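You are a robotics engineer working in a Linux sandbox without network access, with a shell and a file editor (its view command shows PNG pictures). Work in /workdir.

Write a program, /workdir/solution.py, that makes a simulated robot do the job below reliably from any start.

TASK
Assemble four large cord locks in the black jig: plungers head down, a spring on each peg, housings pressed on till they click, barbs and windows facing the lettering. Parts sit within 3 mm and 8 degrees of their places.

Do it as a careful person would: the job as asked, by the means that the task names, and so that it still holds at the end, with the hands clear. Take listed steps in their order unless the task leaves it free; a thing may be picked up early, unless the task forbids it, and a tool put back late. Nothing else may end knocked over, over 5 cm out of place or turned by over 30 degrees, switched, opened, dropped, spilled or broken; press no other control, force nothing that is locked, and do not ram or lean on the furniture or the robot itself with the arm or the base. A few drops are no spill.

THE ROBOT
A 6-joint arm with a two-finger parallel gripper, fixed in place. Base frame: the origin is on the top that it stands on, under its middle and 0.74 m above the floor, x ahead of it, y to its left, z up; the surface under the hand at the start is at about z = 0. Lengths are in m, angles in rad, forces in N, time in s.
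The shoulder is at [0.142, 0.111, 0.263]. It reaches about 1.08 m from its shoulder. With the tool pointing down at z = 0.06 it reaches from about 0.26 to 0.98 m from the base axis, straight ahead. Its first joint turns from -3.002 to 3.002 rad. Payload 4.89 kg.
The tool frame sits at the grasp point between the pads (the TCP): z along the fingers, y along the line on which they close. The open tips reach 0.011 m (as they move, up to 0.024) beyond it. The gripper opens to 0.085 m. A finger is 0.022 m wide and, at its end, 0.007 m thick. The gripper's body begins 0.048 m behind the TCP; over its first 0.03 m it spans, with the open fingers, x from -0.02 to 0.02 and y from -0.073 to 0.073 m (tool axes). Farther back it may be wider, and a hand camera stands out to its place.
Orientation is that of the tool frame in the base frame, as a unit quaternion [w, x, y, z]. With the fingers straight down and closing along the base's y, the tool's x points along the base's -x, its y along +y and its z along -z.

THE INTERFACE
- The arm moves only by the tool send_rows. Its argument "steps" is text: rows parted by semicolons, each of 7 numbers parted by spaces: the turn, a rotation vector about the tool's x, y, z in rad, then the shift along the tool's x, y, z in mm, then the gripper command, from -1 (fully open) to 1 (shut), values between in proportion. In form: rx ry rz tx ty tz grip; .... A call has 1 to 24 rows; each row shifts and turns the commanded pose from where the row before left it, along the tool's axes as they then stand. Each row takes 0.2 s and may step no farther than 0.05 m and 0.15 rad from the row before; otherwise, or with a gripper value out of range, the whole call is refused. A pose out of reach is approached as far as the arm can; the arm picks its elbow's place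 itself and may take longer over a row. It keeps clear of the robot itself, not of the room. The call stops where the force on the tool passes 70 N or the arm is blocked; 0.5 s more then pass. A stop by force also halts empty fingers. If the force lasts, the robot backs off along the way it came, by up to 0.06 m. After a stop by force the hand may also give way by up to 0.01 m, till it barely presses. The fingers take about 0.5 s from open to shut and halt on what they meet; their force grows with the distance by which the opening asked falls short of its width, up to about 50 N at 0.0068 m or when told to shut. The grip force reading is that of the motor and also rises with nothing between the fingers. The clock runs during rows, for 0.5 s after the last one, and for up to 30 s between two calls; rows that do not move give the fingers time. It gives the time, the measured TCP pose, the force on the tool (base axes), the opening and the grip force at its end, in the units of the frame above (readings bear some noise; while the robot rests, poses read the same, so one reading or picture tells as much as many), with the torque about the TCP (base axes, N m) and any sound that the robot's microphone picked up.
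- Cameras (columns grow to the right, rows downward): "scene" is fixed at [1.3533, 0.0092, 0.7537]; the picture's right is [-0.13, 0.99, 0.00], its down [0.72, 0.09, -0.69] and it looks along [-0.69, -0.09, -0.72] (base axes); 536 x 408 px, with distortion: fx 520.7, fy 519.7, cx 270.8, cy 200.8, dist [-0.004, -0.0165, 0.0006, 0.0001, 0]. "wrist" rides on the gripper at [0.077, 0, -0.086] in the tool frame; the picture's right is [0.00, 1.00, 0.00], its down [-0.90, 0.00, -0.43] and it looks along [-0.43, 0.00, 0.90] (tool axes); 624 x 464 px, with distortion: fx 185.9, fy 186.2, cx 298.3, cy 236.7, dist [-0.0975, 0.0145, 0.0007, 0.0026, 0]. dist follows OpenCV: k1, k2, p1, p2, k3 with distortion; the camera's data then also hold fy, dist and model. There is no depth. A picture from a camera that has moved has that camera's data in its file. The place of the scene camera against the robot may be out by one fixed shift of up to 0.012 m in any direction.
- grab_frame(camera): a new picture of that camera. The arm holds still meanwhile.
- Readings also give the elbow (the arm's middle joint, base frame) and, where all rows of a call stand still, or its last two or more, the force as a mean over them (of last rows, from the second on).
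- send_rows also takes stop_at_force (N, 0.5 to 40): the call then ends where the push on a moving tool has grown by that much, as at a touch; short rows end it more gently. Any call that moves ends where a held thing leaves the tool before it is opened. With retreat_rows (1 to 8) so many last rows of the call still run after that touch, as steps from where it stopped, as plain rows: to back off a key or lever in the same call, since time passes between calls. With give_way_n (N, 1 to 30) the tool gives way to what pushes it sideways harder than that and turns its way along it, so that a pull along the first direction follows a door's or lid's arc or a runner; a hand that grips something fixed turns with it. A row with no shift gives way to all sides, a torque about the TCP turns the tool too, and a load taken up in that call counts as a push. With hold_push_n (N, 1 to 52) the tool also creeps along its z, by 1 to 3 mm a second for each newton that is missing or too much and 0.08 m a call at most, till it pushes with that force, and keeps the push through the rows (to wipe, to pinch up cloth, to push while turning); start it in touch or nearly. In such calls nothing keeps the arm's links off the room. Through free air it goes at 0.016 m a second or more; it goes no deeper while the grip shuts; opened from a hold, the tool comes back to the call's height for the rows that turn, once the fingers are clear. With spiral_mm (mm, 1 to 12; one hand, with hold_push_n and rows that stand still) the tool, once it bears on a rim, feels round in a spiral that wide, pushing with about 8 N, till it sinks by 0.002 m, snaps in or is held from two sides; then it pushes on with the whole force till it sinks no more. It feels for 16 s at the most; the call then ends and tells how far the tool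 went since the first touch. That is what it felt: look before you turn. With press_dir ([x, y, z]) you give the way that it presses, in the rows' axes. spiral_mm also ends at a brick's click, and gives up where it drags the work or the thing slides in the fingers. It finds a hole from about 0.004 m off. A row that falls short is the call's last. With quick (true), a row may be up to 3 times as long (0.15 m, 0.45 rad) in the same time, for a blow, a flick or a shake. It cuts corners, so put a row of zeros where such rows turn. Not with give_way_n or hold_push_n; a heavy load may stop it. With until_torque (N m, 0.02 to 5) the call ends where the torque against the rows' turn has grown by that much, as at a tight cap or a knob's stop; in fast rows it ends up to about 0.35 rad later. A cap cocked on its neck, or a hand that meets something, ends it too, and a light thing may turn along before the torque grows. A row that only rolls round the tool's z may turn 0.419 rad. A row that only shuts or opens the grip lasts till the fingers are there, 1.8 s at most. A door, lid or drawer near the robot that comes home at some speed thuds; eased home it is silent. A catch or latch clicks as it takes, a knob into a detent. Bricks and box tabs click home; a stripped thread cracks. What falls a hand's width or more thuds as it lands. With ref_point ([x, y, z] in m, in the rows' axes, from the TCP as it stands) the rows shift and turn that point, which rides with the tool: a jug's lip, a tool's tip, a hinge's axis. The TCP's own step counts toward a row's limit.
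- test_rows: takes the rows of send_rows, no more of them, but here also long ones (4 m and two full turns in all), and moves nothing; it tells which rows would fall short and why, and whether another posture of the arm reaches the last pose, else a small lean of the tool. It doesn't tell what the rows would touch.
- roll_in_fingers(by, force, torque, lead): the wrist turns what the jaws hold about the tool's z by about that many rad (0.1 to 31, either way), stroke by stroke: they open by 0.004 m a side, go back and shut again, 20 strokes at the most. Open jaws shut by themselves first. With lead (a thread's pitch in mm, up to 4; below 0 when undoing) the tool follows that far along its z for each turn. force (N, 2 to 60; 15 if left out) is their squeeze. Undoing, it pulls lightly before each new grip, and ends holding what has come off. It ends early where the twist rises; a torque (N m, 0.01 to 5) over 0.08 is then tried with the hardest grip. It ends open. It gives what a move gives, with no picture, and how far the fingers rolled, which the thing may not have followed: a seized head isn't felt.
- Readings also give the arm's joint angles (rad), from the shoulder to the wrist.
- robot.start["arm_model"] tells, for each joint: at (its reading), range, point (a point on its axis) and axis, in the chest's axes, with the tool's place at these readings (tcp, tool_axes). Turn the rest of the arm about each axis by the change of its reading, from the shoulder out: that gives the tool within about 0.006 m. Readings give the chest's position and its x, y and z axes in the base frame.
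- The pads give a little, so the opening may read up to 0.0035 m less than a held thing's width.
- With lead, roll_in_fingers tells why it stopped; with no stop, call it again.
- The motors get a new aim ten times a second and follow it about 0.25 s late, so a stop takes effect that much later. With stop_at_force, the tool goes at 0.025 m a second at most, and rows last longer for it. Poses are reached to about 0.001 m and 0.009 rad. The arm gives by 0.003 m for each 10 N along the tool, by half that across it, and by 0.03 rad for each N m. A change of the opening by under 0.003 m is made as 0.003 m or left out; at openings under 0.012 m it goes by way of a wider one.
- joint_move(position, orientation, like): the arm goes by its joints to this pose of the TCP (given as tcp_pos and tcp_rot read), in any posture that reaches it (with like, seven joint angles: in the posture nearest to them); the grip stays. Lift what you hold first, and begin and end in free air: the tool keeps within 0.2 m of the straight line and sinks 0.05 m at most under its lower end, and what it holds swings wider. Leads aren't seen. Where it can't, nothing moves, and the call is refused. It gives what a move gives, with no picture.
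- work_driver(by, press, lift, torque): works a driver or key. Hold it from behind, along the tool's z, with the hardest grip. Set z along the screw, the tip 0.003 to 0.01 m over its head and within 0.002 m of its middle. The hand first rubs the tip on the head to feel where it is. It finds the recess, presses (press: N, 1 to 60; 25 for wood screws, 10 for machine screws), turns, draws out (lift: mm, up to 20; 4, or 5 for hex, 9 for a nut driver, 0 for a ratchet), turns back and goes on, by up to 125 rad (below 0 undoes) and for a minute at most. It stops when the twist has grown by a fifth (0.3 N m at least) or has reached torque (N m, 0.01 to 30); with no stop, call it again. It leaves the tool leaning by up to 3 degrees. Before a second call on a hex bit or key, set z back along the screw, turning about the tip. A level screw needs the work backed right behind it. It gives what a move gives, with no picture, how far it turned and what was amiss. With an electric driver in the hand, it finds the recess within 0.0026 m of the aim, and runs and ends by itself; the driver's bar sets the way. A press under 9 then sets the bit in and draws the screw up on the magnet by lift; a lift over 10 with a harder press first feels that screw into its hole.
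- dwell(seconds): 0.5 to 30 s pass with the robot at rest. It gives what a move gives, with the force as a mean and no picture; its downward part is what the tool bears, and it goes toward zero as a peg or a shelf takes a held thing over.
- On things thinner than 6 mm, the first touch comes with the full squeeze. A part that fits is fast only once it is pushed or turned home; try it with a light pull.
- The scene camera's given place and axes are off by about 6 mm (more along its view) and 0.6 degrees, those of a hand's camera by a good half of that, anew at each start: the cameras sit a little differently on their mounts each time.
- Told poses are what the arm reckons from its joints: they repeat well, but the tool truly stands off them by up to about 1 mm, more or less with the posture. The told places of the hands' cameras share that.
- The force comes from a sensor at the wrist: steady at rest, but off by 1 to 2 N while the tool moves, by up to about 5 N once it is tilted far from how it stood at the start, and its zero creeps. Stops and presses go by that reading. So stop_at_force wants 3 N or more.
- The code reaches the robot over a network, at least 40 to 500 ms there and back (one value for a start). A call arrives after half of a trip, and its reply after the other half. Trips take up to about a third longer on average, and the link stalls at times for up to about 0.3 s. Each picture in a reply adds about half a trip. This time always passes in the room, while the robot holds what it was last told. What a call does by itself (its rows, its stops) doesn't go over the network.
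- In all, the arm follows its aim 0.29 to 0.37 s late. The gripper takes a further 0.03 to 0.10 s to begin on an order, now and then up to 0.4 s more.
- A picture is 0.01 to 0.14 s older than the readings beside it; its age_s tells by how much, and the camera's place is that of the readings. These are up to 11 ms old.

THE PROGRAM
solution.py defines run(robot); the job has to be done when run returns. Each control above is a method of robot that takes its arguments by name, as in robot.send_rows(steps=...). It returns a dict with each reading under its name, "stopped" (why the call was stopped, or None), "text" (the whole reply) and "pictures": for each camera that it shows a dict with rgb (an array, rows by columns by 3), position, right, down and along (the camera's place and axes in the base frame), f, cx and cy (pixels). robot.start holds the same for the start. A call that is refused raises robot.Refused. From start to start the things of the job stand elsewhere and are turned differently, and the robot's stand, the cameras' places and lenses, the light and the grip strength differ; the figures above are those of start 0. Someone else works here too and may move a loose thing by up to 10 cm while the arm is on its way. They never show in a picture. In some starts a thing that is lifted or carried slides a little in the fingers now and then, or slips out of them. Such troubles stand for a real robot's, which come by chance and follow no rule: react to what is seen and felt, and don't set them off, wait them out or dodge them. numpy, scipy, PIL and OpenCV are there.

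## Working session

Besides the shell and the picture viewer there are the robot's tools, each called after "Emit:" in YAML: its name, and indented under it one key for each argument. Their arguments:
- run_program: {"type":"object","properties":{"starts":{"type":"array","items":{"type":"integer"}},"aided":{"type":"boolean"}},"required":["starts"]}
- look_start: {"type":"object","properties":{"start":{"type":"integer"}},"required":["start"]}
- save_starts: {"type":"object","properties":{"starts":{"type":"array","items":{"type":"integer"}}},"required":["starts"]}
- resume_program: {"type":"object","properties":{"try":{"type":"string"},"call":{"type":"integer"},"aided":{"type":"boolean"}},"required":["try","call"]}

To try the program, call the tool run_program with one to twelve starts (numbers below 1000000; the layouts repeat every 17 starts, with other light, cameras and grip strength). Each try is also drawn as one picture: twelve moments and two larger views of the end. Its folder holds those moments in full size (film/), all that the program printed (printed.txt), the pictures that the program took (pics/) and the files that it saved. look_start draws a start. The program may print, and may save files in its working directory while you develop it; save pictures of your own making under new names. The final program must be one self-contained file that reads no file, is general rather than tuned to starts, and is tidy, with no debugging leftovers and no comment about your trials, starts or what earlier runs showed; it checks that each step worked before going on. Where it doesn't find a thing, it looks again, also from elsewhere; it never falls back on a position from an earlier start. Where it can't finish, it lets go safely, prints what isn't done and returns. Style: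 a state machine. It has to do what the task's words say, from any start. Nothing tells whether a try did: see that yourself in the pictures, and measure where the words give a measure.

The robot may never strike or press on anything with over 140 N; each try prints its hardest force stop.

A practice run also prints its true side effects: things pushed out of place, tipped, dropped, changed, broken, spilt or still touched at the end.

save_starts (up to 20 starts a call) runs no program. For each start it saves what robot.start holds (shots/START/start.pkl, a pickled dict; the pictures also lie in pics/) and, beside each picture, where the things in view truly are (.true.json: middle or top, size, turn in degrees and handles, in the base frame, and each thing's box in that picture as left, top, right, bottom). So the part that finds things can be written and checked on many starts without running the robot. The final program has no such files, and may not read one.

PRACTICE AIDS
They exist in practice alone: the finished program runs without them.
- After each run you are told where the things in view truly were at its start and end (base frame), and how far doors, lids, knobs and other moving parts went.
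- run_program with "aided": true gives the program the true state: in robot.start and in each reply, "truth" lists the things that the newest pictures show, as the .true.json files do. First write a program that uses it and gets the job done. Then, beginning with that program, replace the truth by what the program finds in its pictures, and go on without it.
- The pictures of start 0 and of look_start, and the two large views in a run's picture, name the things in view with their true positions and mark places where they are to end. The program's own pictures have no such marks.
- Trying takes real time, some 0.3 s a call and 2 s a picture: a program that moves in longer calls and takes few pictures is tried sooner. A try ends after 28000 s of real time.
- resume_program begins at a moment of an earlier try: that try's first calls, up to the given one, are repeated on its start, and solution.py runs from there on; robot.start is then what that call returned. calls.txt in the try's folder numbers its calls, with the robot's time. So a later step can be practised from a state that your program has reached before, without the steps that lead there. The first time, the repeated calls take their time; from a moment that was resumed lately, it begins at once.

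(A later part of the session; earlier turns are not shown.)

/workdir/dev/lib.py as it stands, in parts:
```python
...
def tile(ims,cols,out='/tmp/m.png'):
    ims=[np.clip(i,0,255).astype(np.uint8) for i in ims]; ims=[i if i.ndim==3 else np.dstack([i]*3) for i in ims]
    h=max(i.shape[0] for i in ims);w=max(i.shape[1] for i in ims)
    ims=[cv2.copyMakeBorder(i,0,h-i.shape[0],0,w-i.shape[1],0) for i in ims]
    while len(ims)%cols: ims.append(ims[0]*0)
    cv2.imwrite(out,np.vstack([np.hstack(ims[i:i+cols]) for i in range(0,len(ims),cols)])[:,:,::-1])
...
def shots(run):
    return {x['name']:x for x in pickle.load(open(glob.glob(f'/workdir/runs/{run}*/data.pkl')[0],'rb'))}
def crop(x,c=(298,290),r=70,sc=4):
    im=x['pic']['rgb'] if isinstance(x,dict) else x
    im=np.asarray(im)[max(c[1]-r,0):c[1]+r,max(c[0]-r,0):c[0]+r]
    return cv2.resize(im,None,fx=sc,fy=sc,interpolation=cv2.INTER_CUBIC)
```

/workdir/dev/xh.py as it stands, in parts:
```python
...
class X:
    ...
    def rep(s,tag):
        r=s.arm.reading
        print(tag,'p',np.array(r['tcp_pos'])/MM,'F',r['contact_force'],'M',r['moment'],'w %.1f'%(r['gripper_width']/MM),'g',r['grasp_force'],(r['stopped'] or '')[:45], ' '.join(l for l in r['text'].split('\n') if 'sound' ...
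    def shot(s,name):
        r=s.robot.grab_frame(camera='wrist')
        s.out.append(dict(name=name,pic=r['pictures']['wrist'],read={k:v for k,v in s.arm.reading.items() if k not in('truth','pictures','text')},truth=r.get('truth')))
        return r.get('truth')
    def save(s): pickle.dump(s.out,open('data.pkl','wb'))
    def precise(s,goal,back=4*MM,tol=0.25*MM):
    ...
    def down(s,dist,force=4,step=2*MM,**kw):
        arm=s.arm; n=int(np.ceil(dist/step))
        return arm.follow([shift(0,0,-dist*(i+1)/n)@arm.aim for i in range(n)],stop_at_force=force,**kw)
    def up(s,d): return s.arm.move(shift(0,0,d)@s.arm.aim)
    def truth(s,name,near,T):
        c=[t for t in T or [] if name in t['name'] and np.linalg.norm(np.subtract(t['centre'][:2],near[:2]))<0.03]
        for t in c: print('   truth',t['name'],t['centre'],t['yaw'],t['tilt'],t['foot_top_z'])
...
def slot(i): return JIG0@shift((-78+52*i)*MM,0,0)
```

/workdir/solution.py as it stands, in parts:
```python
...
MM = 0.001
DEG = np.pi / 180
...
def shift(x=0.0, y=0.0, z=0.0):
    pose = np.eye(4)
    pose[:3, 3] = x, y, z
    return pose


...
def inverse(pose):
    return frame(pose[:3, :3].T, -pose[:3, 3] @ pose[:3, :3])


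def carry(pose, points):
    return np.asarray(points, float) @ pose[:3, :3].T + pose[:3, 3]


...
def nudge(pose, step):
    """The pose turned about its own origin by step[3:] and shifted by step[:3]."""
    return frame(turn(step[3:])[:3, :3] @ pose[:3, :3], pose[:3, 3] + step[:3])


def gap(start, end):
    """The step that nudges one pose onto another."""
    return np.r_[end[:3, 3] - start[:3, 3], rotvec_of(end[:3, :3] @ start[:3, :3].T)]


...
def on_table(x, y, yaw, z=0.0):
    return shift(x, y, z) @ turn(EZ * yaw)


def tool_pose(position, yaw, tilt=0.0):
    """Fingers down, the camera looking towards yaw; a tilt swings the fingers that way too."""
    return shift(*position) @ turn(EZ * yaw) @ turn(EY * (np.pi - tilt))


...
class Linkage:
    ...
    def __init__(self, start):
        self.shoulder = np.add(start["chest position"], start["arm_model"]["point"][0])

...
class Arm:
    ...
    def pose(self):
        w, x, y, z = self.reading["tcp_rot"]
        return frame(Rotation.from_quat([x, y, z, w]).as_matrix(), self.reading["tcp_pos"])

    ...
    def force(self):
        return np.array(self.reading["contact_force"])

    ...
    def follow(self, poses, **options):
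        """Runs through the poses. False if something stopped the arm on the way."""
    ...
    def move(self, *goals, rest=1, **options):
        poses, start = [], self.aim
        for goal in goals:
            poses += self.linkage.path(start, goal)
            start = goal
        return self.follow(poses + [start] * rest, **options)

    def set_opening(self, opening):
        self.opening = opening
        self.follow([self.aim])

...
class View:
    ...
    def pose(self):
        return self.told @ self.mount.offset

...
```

```bash
cd /workdir && cat runs/011_start0/printed.txt | cut -c1-170; cat > /tmp/a.py <<'E'
exec(open('/workdir/dev/lib.py').read())
S=shots('011')
tile([crop(S[k],(298,260),45 if k[0]=='s' else 90,4 if k[0]=='s' else 2) for k in S],5)
E
python /tmp/a.py
```

```text
  precise 3 [ 0.2 -0.5 -0.2] [ 0.  0. -0.]
  precise 0 [ 0.07 -0.08  0.1 ] [-0.11  0.11 -0.21]
in p [ 829.2 -144.7   54.3] F [0.6, -1.5, 1.1] M [0.07, 0.05, 0.0] w 6.5 g 49.2 stopped in row 16: the force on the tool chan 
  precise 1 [-0.1  0.1  0.1] [ 0.    0.11 -0.11]
at p [666.  -75.4  48.5] F [0.5, -0.3, 0.7] M [0.05, 0.08, 0.0] w 14.0 g 0.1  
closed p [666.2 -75.4  48.6] F [0.5, -0.6, 0.6] M [0.08, 0.05, 0.02] w 4.3 g 46.7  
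lift p [666.6 -75.4  78.4] F [0.4, 0.2, -0.4] M [-0.03, 0.06, 0.0] w 4.3 g 46.6  
   truth large lock spring [0.666, -0.075, 0.053] -178.0 1 [0.044, 0.062]
  precise 3 [ 0.5  -0.44 -0.3 ] [ 0.    0.11 -0.11]
over p [ 828.7 -143.7   77.1] F [1.1, -0.4, 0.0] M [0.08, 0.15, 0.02] w 4.3 g 46.3  
   truth large lock spring [0.828, -0.144, 0.051] -178.0 0 [0.043, 0.06]
   truth large lock plunger [0.829, -0.144, 0.028] -180.0 0 [0.016, 0.041]
in p [ 829.4 -144.    64.7] F [0.6, -0.5, 1.0] M [0.05, 0.06, 0.02] w 4.3 g 46.3 stopped in row 15: the force on the tool chan 
   truth large lock spring [0.829, -0.144, 0.039] -178.0 0 [0.03, 0.048]
   truth large lock plunger [0.829, -0.144, 0.028] -180.0 0 [0.016, 0.041]
   truth large lock spring [0.829, -0.144, 0.039] -178.0 0 [0.03, 0.048]
   truth large lock plunger [0.829, -0.144, 0.028] -180.0 0 [0.016, 0.041]
u 0.005014803211184482
  precise 3 [0.54 0.28 0.61] [ 0.07 -0.17 -0.1 ]
touch p [769.6  36.8  22.8] F [-1.4, -1.2, 1.4] M [0.09, -0.11, -0.11] w 55.4 g 0.1 stopped in row 8: the force on the tool chang 
[769.84  36.98  25.01]
at p [769.4  36.8  25.1] F [-0.5, -1.3, 0.9] M [0.09, -0.02, -0.06] w 55.4 g 0.0  
closed p [769.4  36.6  25.3] F [-0.3, -1.5, 3.3] M [0.14, 0.08, -0.05] w 43.2 g 48.9  
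   truth large lock housing [0.768, 0.043, 0.007] 9.0 90 [0.0, 0.014]
lift p [769.1  36.5  85.4] F [-0.4, -1.2, 0.1] M [0.14, -0.01, -0.07] w 43.2 g 49.1  
   truth large lock housing [0.768, 0.043, 0.067] 9.0 90 [0.06, 0.074]
goal z axis [ 0.13 -0.81 -0.57] [0.78 0.12 0.02] -1.4121546280924306 0.16729043081012107
   truth large lock housing [0.78, 0.1, 0.019] 9.0 0 [0.005, 0.034]
stand p [776.7 118.3  22.1] F [3.9, 0.4, 1.7] M [0.1, 0.28, -0.41] w 43.2 g 49.4 stopped in row 7: the force on the tool chang 
   truth large lock housing [0.78, 0.1, 0.015] 9.0 0 [0.001, 0.029]
   truth large lock housing [0.78, 0.1, 0.014] 9.0 0 [0.0, 0.028]
   truth large lock housing [0.78, 0.1, 0.014] 9.0 0 [0.0, 0.028]
```

View /tmp/m.png

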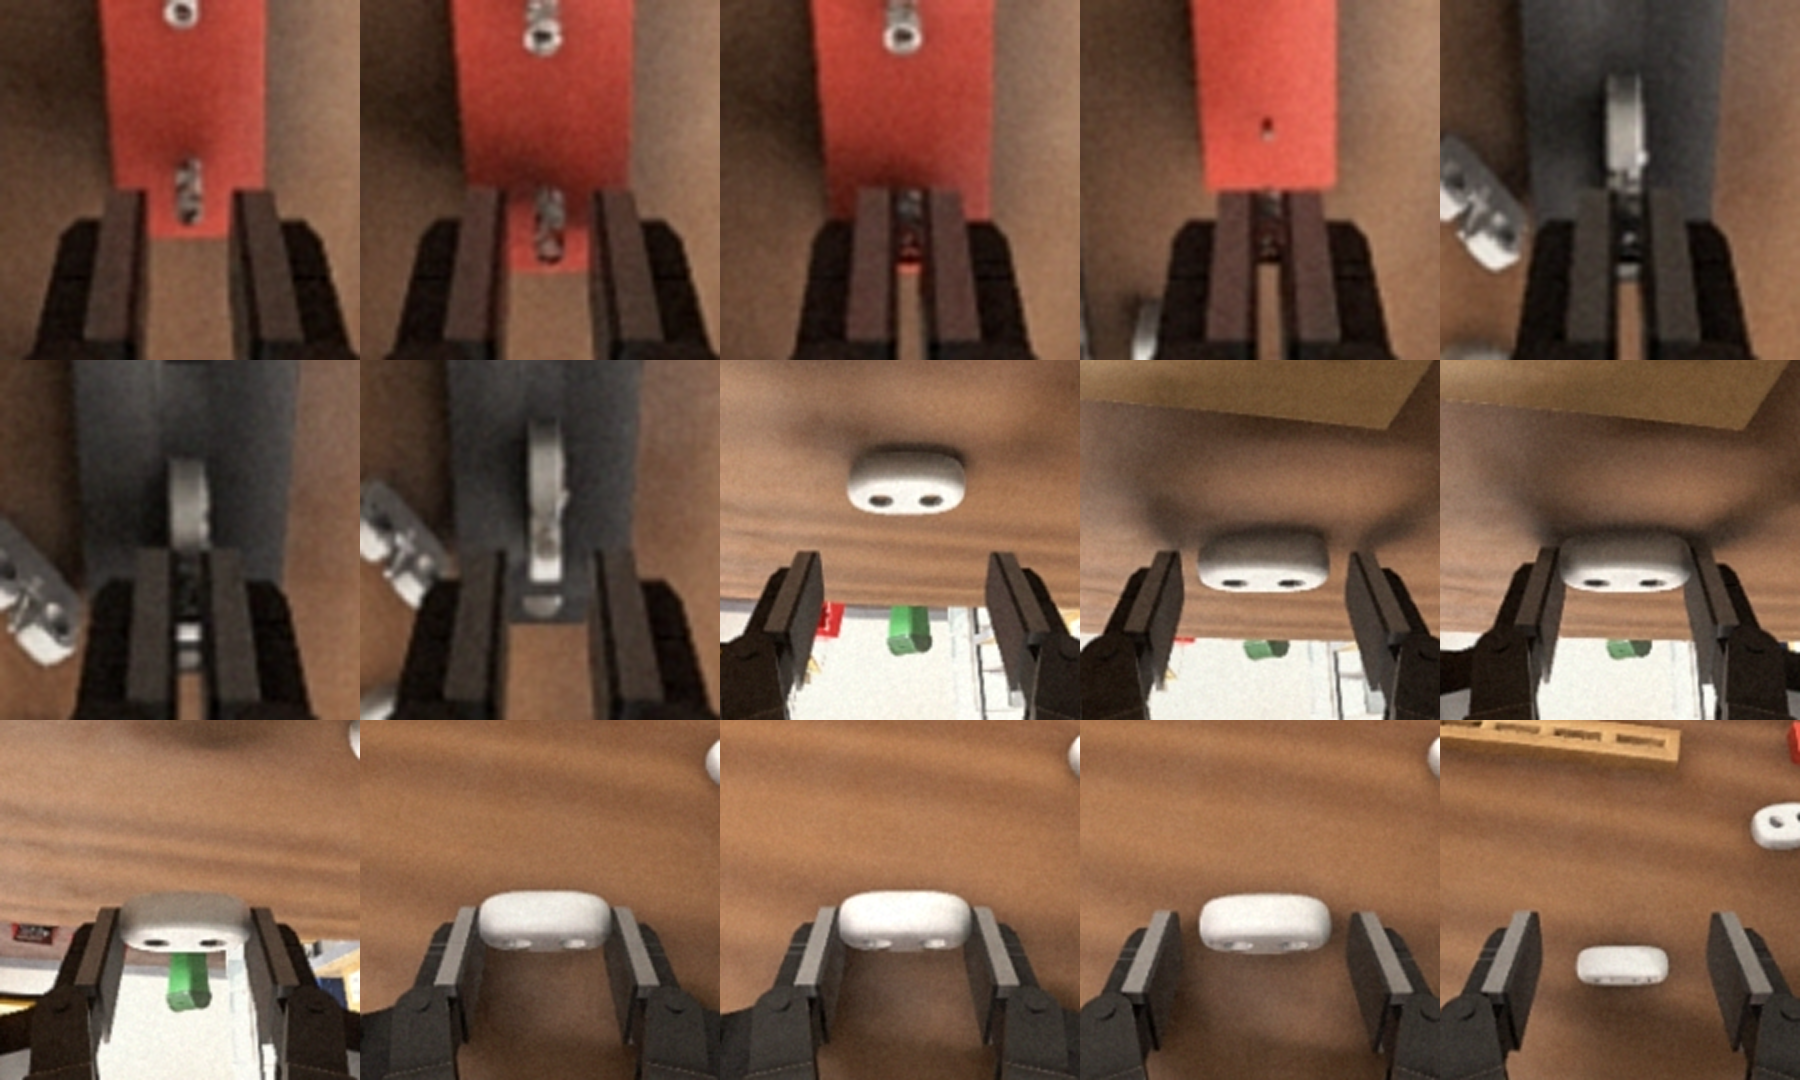

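```bash
cd /workdir && tail -3 runs/011_start0/calls.txt; cat >> dev/xh.py <<'E'
def patch(robot):
    if 'arm_model' not in robot.start: print('no arm model'); robot.start['arm_model']={'point':[[0.0611,0,0]]}
def look(x,target,name,dist=.06,yaws=(90,-90),tilt=25):
    for y in yaws:
        p=tool_pose(target,y*DEG,tilt*DEG)@shift(0,0,-dist)
        x.arm.move(shift(0,0,.04)@x.arm.aim,shift(0,0,.04)@p,p); x.shot(name+str(y))
E
cat > dev/e9.py <<'E'
def run(robot):
    patch(robot)
    x=X(robot); arm=x.arm; arm.opening=.056
    stand=on_table(.7798,.1,8.8*DEG,.0135)
    look(x,carry(slot(0),[0,0,.04]),'sp',.05)
    x.up(.05)
    arm.opening=.026
    yaw=8.8*DEG
    arm.move(tool_pose(carry(stand,[0,0,.10]),yaw)); x.precise(tool_pose(carry(stand,[0,0,.05]),yaw)); x.shot('pre')
    arm.move(tool_pose(carry(stand,[0,0,.0242-.006]),yaw)); x.rep('at'); x.shot('at')
    arm.set_opening(0); x.rep('closed'); x.truth('housing',stand[:3,3],x.shot('closed'))
    held=inverse(arm.pose)@stand
    x.up(.08); x.truth('housing',stand[:3,3],x.shot('lift'))
    goal=slot(0)@shift(0,0,.064)@inverse(held)
    goal=tool_pose(goal[:3,3],np.arctan2(-goal[1,0],-goal[0,0]))
    arm.move(shift(0,0,.02)@goal); x.precise(goal); x.rep('over'); x.truth('lock',goal[:3,3],x.shot('over'))
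    x.down(.03,4,1*MM); x.rep('in'); x.truth('lock',goal[:3,3],x.shot('in'))
    for k in range(12):
        arm.follow([shift(0,0,-.0015)@arm.aim]*2); x.rep('push %.1f'%(arm.aim[2,3]/MM)); x.truth('housing',goal[:3,3],x.shot('push%d'%k))
        if arm.force[2]>45: break
    print(arm.reading['text'])
    arm.move(shift(0,0,.0)@arm.pose); x.rep('relax')
    arm.set_opening(.026); x.up(.03); x.truth('lock',goal[:3,3],x.shot('after'))
    look(x,carry(slot(0),[0,0,.04]),'done',.05)
    x.save()
E
cat src/*.py dev/xh.py dev/e9.py > solution.py
```

```text
57 84.6 s grab_frame
58 86.0 s send_rows
59 86.1 s grab_frame
```

Emit:
resume_program:
  try: "011_start0"
  call: 58
  aided: true

```text
start 0: the program ran to its end; ended at 176 s after 60 calls; force stops 0; side effects: none; picture: runs/012_start0/film.png
truly, at the start (base frame, m): large lock plunger middle [0.851, -0.18, 0.012], turned -144.0 degrees; large lock plunger middle [0.866, 0.027, 0.012], turned -42.0 degrees; large lock plunger middle [0.741, -0.105, 0.012], turned 2.0 degrees; large lock plunger middle [0.943, -0.121, 0.012], turned -125.0 degrees; large lock housing middle [0.769, 0.043, 0.007], turned 9.0 degrees; large lock housing middle [0.694, 0.0, 0.007], turned -161.0 degrees; large lock housing middle [0.924, -0.182, 0.007], turned -148.0 degrees; large lock housing middle [0.51, -0.013, 0.007], turned 140.0 degrees; yellow cord tip middle [0.484, -0.164, 0.006], turned -180.0 degrees; yellow cord tip middle [0.442, -0.164, 0.006], turned -180.0 degrees; spring rack middle [0.609, -0.077, 0.011], turned -178.0 degrees; yellow drawcord middle [0.464, -0.077, 0.003]; red cord tip middle [0.398, -0.164, 0.006], turned -180.0 degrees; housing rack middle [0.751, -0.235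, 0.011], turned -180.0 degrees; red cord tip middle [0.356, -0.164, 0.006], turned -180.0 degrees; red drawcord middle [0.377, -0.077, 0.003]
truly, at the end (base frame, m): large lock plunger middle [0.851, -0.18, 0.012], turned -144.0 degrees; large lock plunger middle [0.83, -0.145, 0.028], turned 180.0 degrees; large lock spring middle [0.628, -0.077, 0.023], turned -178.0 degrees; large lock plunger middle [0.741, -0.105, 0.012], turned 2.0 degrees; large lock spring middle [0.59, -0.078, 0.023], turned -178.0 degrees; large lock plunger middle [0.943, -0.121, 0.012], turned -125.0 degrees; large lock housing middle [0.83, -0.145, 0.037], turned 180.0 degrees; large lock housing middle [0.694, 0.0, 0.007], turned -161.0 degrees; large lock housing middle [0.924, -0.182, 0.007], turned -148.0 degrees; plunger rack middle [0.856, -0.05, 0.007], turned -180.0 degrees; housing rack middle [0.751, -0.235, 0.011], turned -180.0 degrees; spring rack middle [0.609, -0.077, 0.011], turned -178.0 degrees; leaflet middle [0.839, -0.397, 0.133], turned 174.0 degrees; yellow cord tip middle [0.484, -0.164, 0.006], turned -180.0 degrees; yellow drawcord middle [0.464, -0.077, 0.003]; yellow cord tip middle [0.442, -0.164, 0.006], turned -180.0 degrees
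6 p [ 829.5 -144.1   55.6] F [0.6, -0.1, 6.2] M [0.07, -0.06, 0.01] w 13.7 g 49.9  
   truth large lock housing [0.829, -0.144, 0.038] -180.0 0 [0.024, 0.052]
push 54.5 p [ 829.6 -144.3   55.5] F [0.5, -1.0, 8.1] M [0.04, -0.06, 0.02] w 13.7 g 50.3  
   truth large lock housing [0.829, -0.144, 0.038] -180.0 0 [0.024, 0.052]
push 55.4 p [ 829.6 -144.5   55.4] F [-0.2, 0.0, 11.5] M [0.08, 0.0, 0.01] w 13.7 g 49.6  
   truth large lock housing [0.829, -0.144, 0.038] -180.0 0 [0.023, 0.052]
push 54.4 p [ 829.5 -144.3   55.5] F [-0.4, -0.5, 13.3] M [0.06, -0.01, 0.01] w 13.7 g 50.0  
   truth large lock housing [0.83, -0.144, 0.038] -180.0 0 [0.023, 0.052]
push 55.5 p [ 829.9 -144.2   55.5] F [-0.7, -0.5, 15.6] M [0.05, 0.05, 0.0] w 13.7 g 49.5  
   truth large lock housing [0.83, -0.144, 0.038] -180.0 0 [0.023, 0.052]
push 54.4 p [ 830.5 -144.2   55.2] F [-2.4, -0.5, 19.3] M [0.07, 0.11, 0.0] w 13.7 g 49.5  
   truth large lock housing [0.83, -0.144, 0.037] -180.0 0 [0.023, 0.052]
push 55.1 p [ 830.3 -144.2   55.1] F [-1.5, -0.2, 21.4] M [0.11, 0.02, 0.03] w 13.7 g 49.6  
   truth large lock housing [0.83, -0.144, 0.037] 180.0 0 [0.023, 0.052]
push 53.8 p [ 830.1 -144.4   54.1] F [-4.6, 0.0, 23.3] M [0.14, 0.12, 0.03] w 13.7 g 49.4  
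   truth large lock housing [0.83, -0.144, 0.036] 180.0 0 [0.022, 0.051]
push 52.8 p [ 830.2 -144.5   54.1] F [-6.2, 0.3, 25.6] M [0.13, 0.14, 0.02] w 13.7 g 49.1  
   truth large lock housing [0.83, -0.145, 0.036] 180.0 0 [0.022, 0.05]
push 54.0 p [ 830.3 -144.7   54. ] F [-7.8, 0.6, 29.5] M [0.15, 0.21, 0.02] w 13.7 g 49.8  
   truth large lock housing [0.83, -0.145, 0.036] 180.0 0 [0.022, 0.05]
push 52.9 p [ 830.3 -144.9   54. ] F [-8.7, 1.1, 31.5] M [0.14, 0.24, 0.03] w 13.7 g 49.8  
   truth large lock housing [0.83, -0.145, 0.036] 180.0 0 [0.022, 0.05]
t: 150.6
tcp_pos: [0.8303, -0.1449, 0.054]
tcp_rot: [0.001, 1.0, -0.003, -0.001]
contact_force: [-8.7, 1.1, 31.5]
moment: [0.14, 0.24, 0.03]
gripper_width: 0.0137
grasp_force: 49.8
joint angles: [-0.358, 0.948, 0.0, 1.204, 2.15, 1.573, 2.791]
elbow: [0.3859, -0.1139, 0.5111]
joints allow a turn about the tool's z of: [0.175, -5.76]
chest position: [-0.0002, -0.0, 0.263]
chest axes: [[1.0, 0.0, 0.0009], [0.0, 1.0, -0.0001], [-0.0009, 0.0001, 1.0]]
relax p [ 830.1 -145.3   54.2] F [-8.5, 1.1, 31.5] M [0.13, 0.26, 0.02] w 13.7 g 50.2  
   truth large lock plunger [0.83, -0.145, 0.028] 180.0 0 [0.016, 0.041]
   truth large lock housing [0.83, -0.145, 0.037] 180.0 0 [0.023, 0.051]
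```

```bash
cd /workdir && head -22 runs/012_start0/printed.txt | cut -c1-170; cat > /tmp/a.py <<'E'
exec(open('/workdir/dev/lib.py').read())
S=shots('012')
tile([crop(S[k],(298,235 if k[:2] in('sp','do') else 260),60,3) for k in ('sp90','sp-90','pre','at','closed','lift','over','in','push11','after','done90','done-90')],4)
E
python /tmp/a.py
```

```text
  precise 0 [-0.2  0.   0.4] [ 0.11  0.01 -0.15]
at p [779.8 100.2  31.8] F [0.0, -0.7, 0.1] M [0.11, 0.0, 0.0] w 25.6 g 0.2  
closed p [779.7 100.2  31.8] F [0.0, -0.5, 0.3] M [0.09, -0.01, 0.0] w 13.7 g 50.6  
   truth large lock housing [0.78, 0.1, 0.014] 9.0 0 [0.0, 0.028]
   truth large lock housing [0.779, 0.1, 0.094] 9.0 0 [0.08, 0.108]
  precise 3 [ 0.77 -0.35  0.2 ] [-0.23 -0.   -0.07]
over p [ 828.5 -144.    82.1] F [0.4, -0.6, 0.1] M [0.1, 0.05, 0.01] w 13.7 g 50.1  
   truth large lock plunger [0.829, -0.144, 0.028] -180.0 0 [0.016, 0.041]
   truth large lock housing [0.829, -0.144, 0.064] -180.0 0 [0.05, 0.078]
in p [ 829.1 -144.3   55.9] F [0.2, -0.3, 1.4] M [0.06, -0.03, 0.01] w 13.7 g 49.6 stopped in row 6: the force on the tool chang 
   truth large lock plunger [0.829, -0.144, 0.028] -180.0 0 [0.016, 0.041]
   truth large lock housing [0.829, -0.144, 0.038] -180.0 0 [0.024, 0.052]
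push 54.8 p [ 829.3 -144.4   55.7] F [-0.2, -0.1, 3.9] M [0.06, -0.01, 0.02] w 13.7 g 49.8  
   truth large lock housing [0.829, -0.144, 0.038] -180.0 0 [0.024, 0.052]
push 55.6 p [ 829.5 -144.1   55.6] F [0.6, -0.1, 6.2] M [0.07, -0.06, 0.01] w 13.7 g 49.9  
   truth large lock housing [0.829, -0.144, 0.038] -180.0 0 [0.024, 0.052]
push 54.5 p [ 829.6 -144.3   55.5] F [0.5, -1.0, 8.1] M [0.04, -0.06, 0.02] w 13.7 g 50.3  
   truth large lock housing [0.829, -0.144, 0.038] -180.0 0 [0.024, 0.052]
push 55.4 p [ 829.6 -144.5   55.4] F [-0.2, 0.0, 11.5] M [0.08, 0.0, 0.01] w 13.7 g 49.6  
   truth large lock housing [0.829, -0.144, 0.038] -180.0 0 [0.023, 0.052]
push 54.4 p [ 829.5 -144.3   55.5] F [-0.4, -0.5, 13.3] M [0.06, -0.01, 0.01] w 13.7 g 50.0  
   truth large lock housing [0.83, -0.144, 0.038] -180.0 0 [0.023, 0.052]
```

View /tmp/m.png

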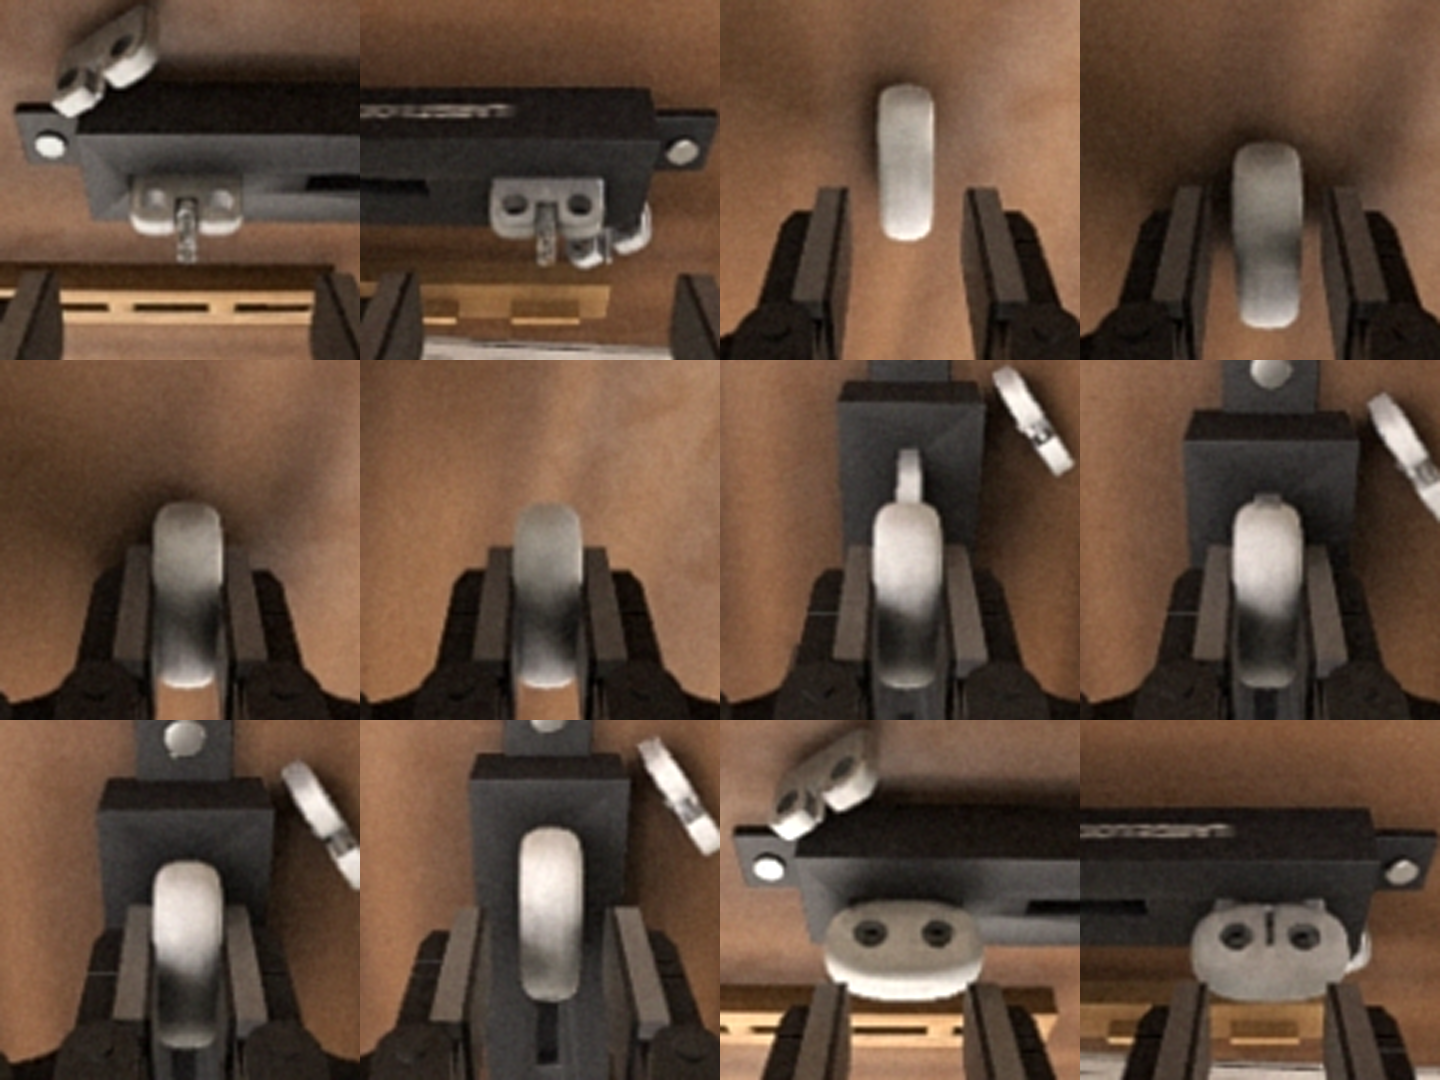

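```bash
cd /workdir && grep -n "" runs/012_start0/calls.txt | sed -n '66,92p' | tr '\n' ';'; cat >> dev/xh.py <<'E'
STD=('t','tcp_pos','tcp_rot','contact_force','moment','gripper_width','grasp_force','joint angles','elbow','chest position','chest axes',"joints allow a turn about the tool's z of")
def extra(r): return [l for l in r['text'].split('\n') if l.split(':')[0] not in STD], [k for k in r if k not in STD+('text','stopped','pictures','truth')]
E
cat > dev/e10.py <<'E'
def run(robot):
    patch(robot)
    x=X(robot); arm=x.arm; arm.opening=0
    x.rep('start')
    for f in (10,18,25,35,45):
        arm.follow([arm.aim]*10,hold_push_n=f); x.rep('push %d'%f); print(extra(arm.reading)); x.truth('housing',arm.pose[:3,3],x.shot('p'))
    arm.aim=arm.pose
    for k in range(4):
        arm.follow([shift(0,0,.003)@arm.aim]*2); x.rep('up'); x.truth('lock',arm.pose[:3,3],x.shot('p'))
E
cat src/*.py dev/xh.py dev/e10.py > solution.py
```

```text
66:66 108.2 s send_rows;67:67 110.0 s send_rows;68:68 110.0 s grab_frame;69:69 111.3 s send_rows;70:70 111.3 s grab_frame;71:71 112.5 s send_rows;72:72 112.6 s grab_frame;73:73 114.2 s send_rows;74:74 114.3 s grab_frame;75:75 119.9 s send_rows;76:76 121.3 s send_rows;77:77 122.8 s send_rows;78:78 124.4 s send_rows;79:79 126.0 s send_rows;80:80 127.5 s send_rows;81:81 127.6 s grab_frame;82:82 133.2 s send_rows;83:83 135.0 s send_rows;84:84 135.1 s grab_frame;85:85 136.2 s send_rows;86:86 136.3 s grab_frame;87:87 137.5 s send_rows;88:88 137.6 s grab_frame;89:89 138.8 s send_rows;90:90 138.9 s grab_frame;91:91 140.1 s send_rows;92:92 140.2 s grab_frame;
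```

Emit:
resume_program:
  try: "012_start0"
  call: 80
  aided: true

```text
start 0: the program ran to its end; ended at 147 s after 18 calls; force stops 0; side effects: big housing is still touched; picture: runs/013_start0/film.png
truly, at the start (base frame, m): large lock plunger middle [0.851, -0.18, 0.012], turned -144.0 degrees; large lock plunger middle [0.866, 0.027, 0.012], turned -42.0 degrees; large lock plunger middle [0.741, -0.105, 0.012], turned 2.0 degrees; large lock plunger middle [0.943, -0.121, 0.012], turned -125.0 degrees; large lock housing middle [0.769, 0.043, 0.007], turned 9.0 degrees; large lock housing middle [0.694, 0.0, 0.007], turned -161.0 degrees; large lock housing middle [0.924, -0.182, 0.007], turned -148.0 degrees; large lock housing middle [0.51, -0.013, 0.007], turned 140.0 degrees; yellow cord tip middle [0.484, -0.164, 0.006], turned -180.0 degrees; yellow cord tip middle [0.442, -0.164, 0.006], turned -180.0 degrees; spring rack middle [0.609, -0.077, 0.011], turned -178.0 degrees; yellow drawcord middle [0.464, -0.077, 0.003]; red cord tip middle [0.398, -0.164, 0.006], turned -180.0 degrees; housing rack middle [0.751, -0.235, 0.011], turned -180.0 degrees; red cord tip middle [0.356, -0.164, 0.006], turned -180.0 degrees; red drawcord middle [0.377, -0.077, 0.003]
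truly, at the end (base frame, m): large lock plunger middle [0.851, -0.18, 0.012], turned -144.0 degrees; large lock plunger middle [0.943, -0.121, 0.012], turned -125.0 degrees; large lock housing middle [0.83, -0.145, 0.036], turned -180.0 degrees; large lock housing middle [0.694, 0.0, 0.007], turned -161.0 degrees; large lock housing middle [0.924, -0.182, 0.007], turned -148.0 degrees; large lock housing middle [0.51, -0.013, 0.007], turned 140.0 degrees; plunger rack middle [0.856, -0.05, 0.007], turned -180.0 degrees; housing rack middle [0.751, -0.235, 0.011], turned -180.0 degrees; spring rack middle [0.609, -0.077, 0.011], turned -178.0 degrees; leaflet middle [0.839, -0.397, 0.133], turned 174.0 degrees; yellow cord tip middle [0.484, -0.164, 0.006], turned -180.0 degrees; yellow drawcord middle [0.464, -0.077, 0.003]
start p [ 828.5 -144.1   82. ] F [0.4, -0.6, 0.1] M [0.1, 0.05, 0.01] w 13.7 g 50.0  
push 10 p [ 829.5 -144.2   55.6] F [-0.1, -0.4, 10.2] M [0.02, 0.02, 0.01] w 13.7 g 49.9  
(['mean force: [-0.19, -0.57, 4.41]'], ['mean force'])
   truth large lock housing [0.83, -0.144, 0.038] -180.0 0 [0.024, 0.052]
push 18 p [ 830.3 -145.    55.3] F [-1.5, 0.1, 17.5] M [0.06, 0.12, 0.01] w 13.7 g 50.1  
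(['mean force: [-1.63, 0.33, 16.8]'], ['mean force'])
   truth large lock housing [0.83, -0.145, 0.037] -180.0 0 [0.023, 0.052]
push 25 p [ 830.1 -144.9   54.3] F [-5.7, -1.2, 25.9] M [0.05, 0.2, 0.01] w 13.7 g 49.7  
(['mean force: [-4.71, -0.11, 23.76]', 'heard: snap'], ['mean force', 'heard'])
   truth large lock housing [0.83, -0.145, 0.036] -180.0 0 [0.022, 0.051]
push 35 p [ 830.2 -145.    54.2] F [-8.9, -0.4, 33.8] M [0.06, 0.33, 0.01] w 13.7 g 49.7  
(['mean force: [-9.0, 0.16, 33.67]'], ['mean force'])
   truth large lock housing [0.83, -0.145, 0.036] -180.0 0 [0.022, 0.05]
push 45 p [ 830.3 -145.1   53.8] F [-10.1, 0.6, 45.3] M [0.09, 0.3, 0.01] w 13.7 g 49.5  
(['mean force: [-10.52, 0.71, 43.71]'], ['mean force'])
   truth large lock housing [0.83, -0.145, 0.036] -180.0 0 [0.022, 0.05]
up p [ 830.3 -144.9   53.9] F [-6.7, 0.4, 36.5] M [0.11, 0.14, 0.0] w 13.7 g 49.7  
   truth large lock plunger [0.83, -0.145, 0.028] 180.0 0 [0.015, 0.04]
   truth large lock housing [0.83, -0.145, 0.036] -180.0 0 [0.022, 0.05]
up p [ 830.2 -144.8   53.9] F [-6.2, -0.4, 34.3] M [0.11, 0.19, 0.01] w 13.7 g 50.0  
   truth large lock plunger [0.83, -0.145, 0.028] 180.0 0 [0.015, 0.04]
   truth large lock housing [0.83, -0.145, 0.036] -180.0 0 [0.022, 0.05]
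up p [ 830.4 -145.    54. ] F [-6.5, 0.5, 26.3] M [0.11, 0.18, 0.01] w 13.7 g 49.8  
   truth large lock plunger [0.83, -0.145, 0.028] 180.0 0 [0.015, 0.04]
   truth large lock housing [0.83, -0.145, 0.036] -180.0 1 [0.022, 0.051]
up p [ 830.  -144.7   54.1] F [-2.1, -1.0, 21.4] M [0.03, 0.06, 0.01] w 13.7 g 49.7  
   truth large lock plunger [0.83, -0.145, 0.028] 180.0 0 [0.015, 0.04]
   truth large lock housing [0.83, -0.145, 0.036] -180.0 0 [0.022, 0.051]
```

```bash
cd /workdir
cat > dev/e11.py <<'E'
def run(robot):
    patch(robot)
    x=X(robot); arm=x.arm; arm.opening=0
    w=arm.width; p0=arm.pose
    c=carry(slot(0),[0,0,0]); 
    base=tool_pose([c[0],c[1],p0[2,3]],np.round(np.arctan2(-p0[1,0],-p0[0,0])/np.pi)*np.pi-.1*DEG)
    depth=.032 if w>.01 else .018
    for dx,dy in [(0,0),(0,.8),(0,-.8),(0,1.3),(0,-1.3),(0,1.9),(0,-1.9),(.8,0),(-.8,0),(1.4,0),(-1.4,0),(2.2,0),(-2.2,0),(3.2,0),(-3.2,0)]:
        g=shift(dx*MM,dy*MM,0)@base
        corr=np.zeros(6)
        for k in range(3):
            arm.move(nudge(g,corr+np.r_[0,0,.004,0,0,0]),nudge(g,corr),rest=2); e=gap(arm.pose,g)
            if np.linalg.norm(e[:2])<.3*MM: break
            corr[:2]+=.7*e[:2]
        a=arm.pose[:3,3]-base[:3,3]
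        x.down(depth,4,1*MM); b=arm.pose[:3,3]-base[:3,3]
        T=x.shot('t'); t=[t for t in T if 'lock' in t['name'] and np.hypot(*(np.array(t['centre'][:2])-c[:2]))<.01]
        print((dx,dy),a[:2]/MM,'->',b/MM,arm.reading['contact_force'],[(q['name'][11:13],q['centre'][2],q['tilt']) for q in t])
        arm.move(shift(0,0,-b[2])@arm.aim)
E
cat src/*.py dev/xh.py dev/e11.py > solution.py; grep -n grab runs/011_start0/calls.txt | head -8 | tr '\n' ';';  grep -n grab runs/009_start0/calls.txt | tr '\n' ';'
```

```text
17:17 33.4 s grab_frame;19:19 34.6 s grab_frame;21:21 35.9 s grab_frame;23:23 37.2 s grab_frame;30:30 46.7 s grab_frame;32:32 50.5 s grab_frame;35:35 52.9 s grab_frame;38:38 60.0 s grab_frame;35:35 79.9 s grab_frame;37:37 81.2 s grab_frame;39:39 82.5 s grab_frame;41:41 83.9 s grab_frame;44:44 90.4 s grab_frame;46:46 94.3 s grab_frame;49:49 96.8 s grab_frame;
```

Emit:
resume_program:
  try: "012_start0"
  call: 80
  aided: true

```text
start 0: the program ran to its end; ended at 306 s after 94 calls; force stops 0; side effects: big housing is still touched; picture: runs/014_start0/film.png
truly, at the start (base frame, m): large lock plunger middle [0.851, -0.18, 0.012], turned -144.0 degrees; large lock plunger middle [0.866, 0.027, 0.012], turned -42.0 degrees; large lock plunger middle [0.741, -0.105, 0.012], turned 2.0 degrees; large lock plunger middle [0.943, -0.121, 0.012], turned -125.0 degrees; large lock housing middle [0.769, 0.043, 0.007], turned 9.0 degrees; large lock housing middle [0.694, 0.0, 0.007], turned -161.0 degrees; large lock housing middle [0.924, -0.182, 0.007], turned -148.0 degrees; large lock housing middle [0.51, -0.013, 0.007], turned 140.0 degrees; yellow cord tip middle [0.484, -0.164, 0.006], turned -180.0 degrees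; yellow cord tip middle [0.442, -0.164, 0.006], turned -180.0 degrees; spring rack middle [0.609, -0.077, 0.011], turned -178.0 degrees; yellow drawcord middle [0.464, -0.077, 0.003]; red cord tip middle [0.398, -0.164, 0.006], turned -180.0 degrees; housing rack middle [0.751, -0.235, 0.011], turned -180.0 degrees; red cord tip middle [0.356, -0.164, 0.006], turned -180.0 degrees; red drawcord middle [0.377, -0.077, 0.003]
truly, at the end (base frame, m): large lock plunger middle [0.851, -0.18, 0.012], turned -144.0 degrees; large lock plunger middle [0.829, -0.145, 0.028], turned -180.0 degrees; large lock plunger middle [0.741, -0.105, 0.012], turned 2.0 degrees; large lock plunger middle [0.943, -0.121, 0.012], turned -125.0 degrees; large lock housing middle [0.826, -0.144, 0.065], turned 180.0 degrees; large lock housing middle [0.694, 0.0, 0.007], turned -161.0 degrees; large lock housing middle [0.924, -0.182, 0.007], turned -148.0 degrees; large lock housing middle [0.51, -0.013, 0.007], turned 140.0 degrees; plunger rack middle [0.856, -0.05, 0.007], turned -180.0 degrees; housing rack middle [0.751, -0.235, 0.011], turned -180.0 degrees; spring rack middle [0.609, -0.077, 0.011], turned -178.0 degrees; leaflet middle [0.839, -0.397, 0.133], turned 174.0 degrees; yellow cord tip middle [0.484, -0.164, 0.006], turned -180.0 degrees; yellow drawcord middle [0.464, -0.077, 0.003]; yellow cord tip middle [0.442, -0.164, 0.006], turned -180.0 degrees; red cord tip middle [0.398, -0.164, 0.006], turned -180.0 degrees
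(0, 0) [-0.6  -0.56] -> [  0.    -0.86 -25.8 ] [0.4, -1.0, 0.8] [('pl', 0.028, 0), ('ho', 0.038, 0)]
(0, 0.8) [-0.2   0.64] -> [  0.     0.54 -26.  ] [0.7, -1.8, 0.8] [('pl', 0.028, 0), ('ho', 0.038, 0)]
(0, -0.8) [ 0.7  -0.46] -> [  0.6   -0.86 -25.9 ] [0.6, -0.5, 0.8] [('pl', 0.028, 0), ('ho', 0.038, 0)]
(0, 1.3) [-0.8   0.94] -> [ -0.5    0.64 -26.  ] [0.3, -2.6, 1.7] [('pl', 0.028, 1), ('ho', 0.038, 0)]
(0, -1.3) [ 0.4  -1.26] -> [  0.6   -1.36 -26.1 ] [0.1, -0.3, 1.5] [('pl', 0.028, 0), ('ho', 0.038, 0)]
(0, 1.9) [0.4  2.04] -> [ 1.    1.14 -2.7 ] [0.8, -0.9, 1.3] [('pl', 0.028, 0), ('ho', 0.061, 0)]
(0, -1.9) [ 0.5  -2.66] -> [  0.7   -1.46 -25.8 ] [0.3, 0.6, 1.5] [('pl', 0.028, 0), ('ho', 0.038, 0)]
(0.8, 0) [ 1.4  -0.16] -> [  1.3   -0.56 -26.  ] [-0.1, -0.5, 1.2] [('pl', 0.028, 0), ('ho', 0.038, 0)]
(-0.8, 0) [ 0.2  -0.06] -> [ -0.3   -0.76 -26.2 ] [0.7, -0.7, 1.4] [('pl', 0.028, 0), ('ho', 0.038, 0)]
(1.4, 0) [1.5  0.04] -> [  1.2   -0.16 -22.8 ] [0.7, 0.2, -0.3] [('pl', 0.028, 0), ('ho', 0.042, 0)]
(-1.4, 0) [-1.9   0.44] -> [ -1.2    0.34 -21.8 ] [0.7, -1.0, 0.1] [('pl', 0.029, 1), ('ho', 0.042, 0)]
(2.2, 0) [ 2.4  -0.16] -> [  1.6   -0.26 -21.  ] [-0.5, -0.5, 0.8] [('pl', 0.028, 0), ('ho', 0.043, 0)]
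(-2.2, 0) [-2.    0.14] -> [ -1.4   -0.26 -21.  ] [3.0, -1.0, 1.5] [('pl', 0.028, 0), ('ho', 0.043, 1)]
(3.2, 0) [ 2.9  -0.26] -> [  2.6   -0.76 -20.4 ] [-0.2, -0.3, 0.3] [('pl', 0.028, 0), ('ho', 0.044, 0)]
(-3.2, 0) [-2.9  -0.16] -> [ -1.9   -0.36 -20.5 ] [1.8, -0.8, 1.0] [('pl', 0.028, 0), ('ho', 0.044, 0)]
```

Emit:
resume_program:
  try: "011_start0"
  call: 29
  aided: true

```text
start 0: the program ran to its end; ended at 171 s after 86 calls; force stops 0; side effects: big spring is still touched; picture: runs/015_start0/film.png
truly, at the start (base frame, m): large lock plunger middle [0.851, -0.18, 0.012], turned -144.0 degrees; large lock plunger middle [0.866, 0.027, 0.012], turned -42.0 degrees; large lock plunger middle [0.741, -0.105, 0.012], turned 2.0 degrees; large lock plunger middle [0.943, -0.121, 0.012], turned -125.0 degrees; large lock housing middle [0.769, 0.043, 0.007], turned 9.0 degrees; large lock housing middle [0.694, 0.0, 0.007], turned -161.0 degrees; large lock housing middle [0.924, -0.182, 0.007], turned -148.0 degrees; large lock housing middle [0.51, -0.013, 0.007], turned 140.0 degrees; yellow cord tip middle [0.484, -0.164, 0.006], turned -180.0 degrees; yellow cord tip middle [0.442, -0.164, 0.006], turned -180.0 degrees; spring rack middle [0.609, -0.077, 0.011], turned -178.0 degrees; yellow drawcord middle [0.464, -0.077, 0.003]; red cord tip middle [0.398, -0.164, 0.006], turned -180.0 degrees; housing rack middle [0.751, -0.235, 0.011], turned -180.0 degrees; red cord tip middle [0.356, -0.164, 0.006], turned -180.0 degrees; red drawcord middle [0.377, -0.077, 0.003]
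truly, at the end (base frame, m): large lock plunger middle [0.851, -0.18, 0.012], turned -144.0 degrees; large lock spring middle [0.825, -0.144, 0.051], turned -180.0 degrees; large lock plunger middle [0.83, -0.145, 0.028], turned -180.0 degrees; large lock plunger middle [0.741, -0.105, 0.012], turned 2.0 degrees; large lock plunger middle [0.943, -0.121, 0.012], turned -125.0 degrees; large lock housing middle [0.769, 0.043, 0.007], turned 9.0 degrees; large lock housing middle [0.694, 0.0, 0.007], turned -161.0 degrees; large lock housing middle [0.924, -0.182, 0.007], turned -148.0 degrees; large lock housing middle [0.51, -0.013, 0.007], turned 140.0 degrees; plunger rack middle [0.856, -0.05, 0.007], turned -180.0 degrees; housing rack middle [0.751, -0.235, 0.011], turned -180.0 degrees; spring rack middle [0.609, -0.077, 0.011], turned -178.0 degrees; leaflet middle [0.839, -0.397, 0.133], turned 174.0 degrees; yellow cord tip middle [0.484, -0.164, 0.006], turned -180.0 degrees; yellow drawcord middle [0.464, -0.077, 0.003]; yellow cord tip middle [0.442, -0.164, 0.006], turned -180.0 degrees
(0, 0) [ 0.1  -0.46] -> [  0.3    0.14 -12.5 ] [0.5, -0.3, 0.7] [('sp', 0.039, 0), ('pl', 0.028, 0)]
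(0, 0.8) [0.1  0.94] -> [ 0.5   0.94 -1.7 ] [0.2, 0.0, 0.4] [('sp', 0.05, 0), ('pl', 0.028, 0)]
(0, -0.8) [ 0.7  -0.36] -> [  0.6   -0.46 -12.3 ] [0.9, -0.5, 0.7] [('sp', 0.039, 0), ('pl', 0.028, 0)]
(0, 1.3) [-0.4   1.74] -> [-0.4   1.34 -1.9 ] [0.1, -0.4, 1.0] [('sp', 0.05, 0), ('pl', 0.028, 0)]
(0, -1.3) [ 0.7  -2.06] -> [ 0.9  -2.26 -2.  ] [0.5, -0.5, 0.4] [('sp', 0.05, 0), ('pl', 0.028, 0)]
(0, 1.9) [-0.3   1.54] -> [-0.1   1.44 -1.7 ] [0.2, -0.5, 0.4] [('sp', 0.05, 0), ('pl', 0.028, 0)]
(0, -1.9) [ 0.6  -1.66] -> [  0.8   -1.56 -12.4 ] [0.9, -0.3, 0.8] [('sp', 0.039, 0), ('pl', 0.028, 0)]
(0.8, 0) [1.   0.14] -> [  1.6    0.04 -12.2 ] [0.2, -0.8, 0.5] [('sp', 0.039, 0), ('pl', 0.028, 0)]
(-0.8, 0) [0.   0.04] -> [  0.1   -0.26 -12.3 ] [-0.2, -0.6, 0.5] [('sp', 0.039, 0), ('pl', 0.028, 0)]
(1.4, 0) [ 1.7  -0.46] -> [  1.7   -0.56 -12.2 ] [0.3, -0.6, 1.2] [('sp', 0.039, 0), ('pl', 0.028, 0)]
(-1.4, 0) [-1.2   0.04] -> [-1.2   0.14 -1.9 ] [0.8, -0.8, 0.7] [('sp', 0.05, 0), ('pl', 0.028, 0)]
(2.2, 0) [ 2.3  -0.06] -> [  2.2   -0.26 -11.6 ] [-0.6, -0.7, 0.6] [('sp', 0.04, 0), ('pl', 0.029, 4)]
(-2.2, 0) [-2.7  -0.06] -> [-2.6  -0.26 -4.3 ] [0.3, -0.8, 0.6] [('sp', 0.047, 0), ('pl', 0.028, 0)]
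(3.2, 0) [ 3.6  -0.06] -> [ 3.8  -0.06 -1.9 ] [0.0, -0.6, 0.0] [('sp', 0.05, 0), ('pl', 0.028, 0)]
(-3.2, 0) [-3.8   0.24] -> [-3.6   0.24 -4.2 ] [0.4, -0.8, -0.1] [('sp', 0.047, 0), ('pl', 0.028, 0)]
```

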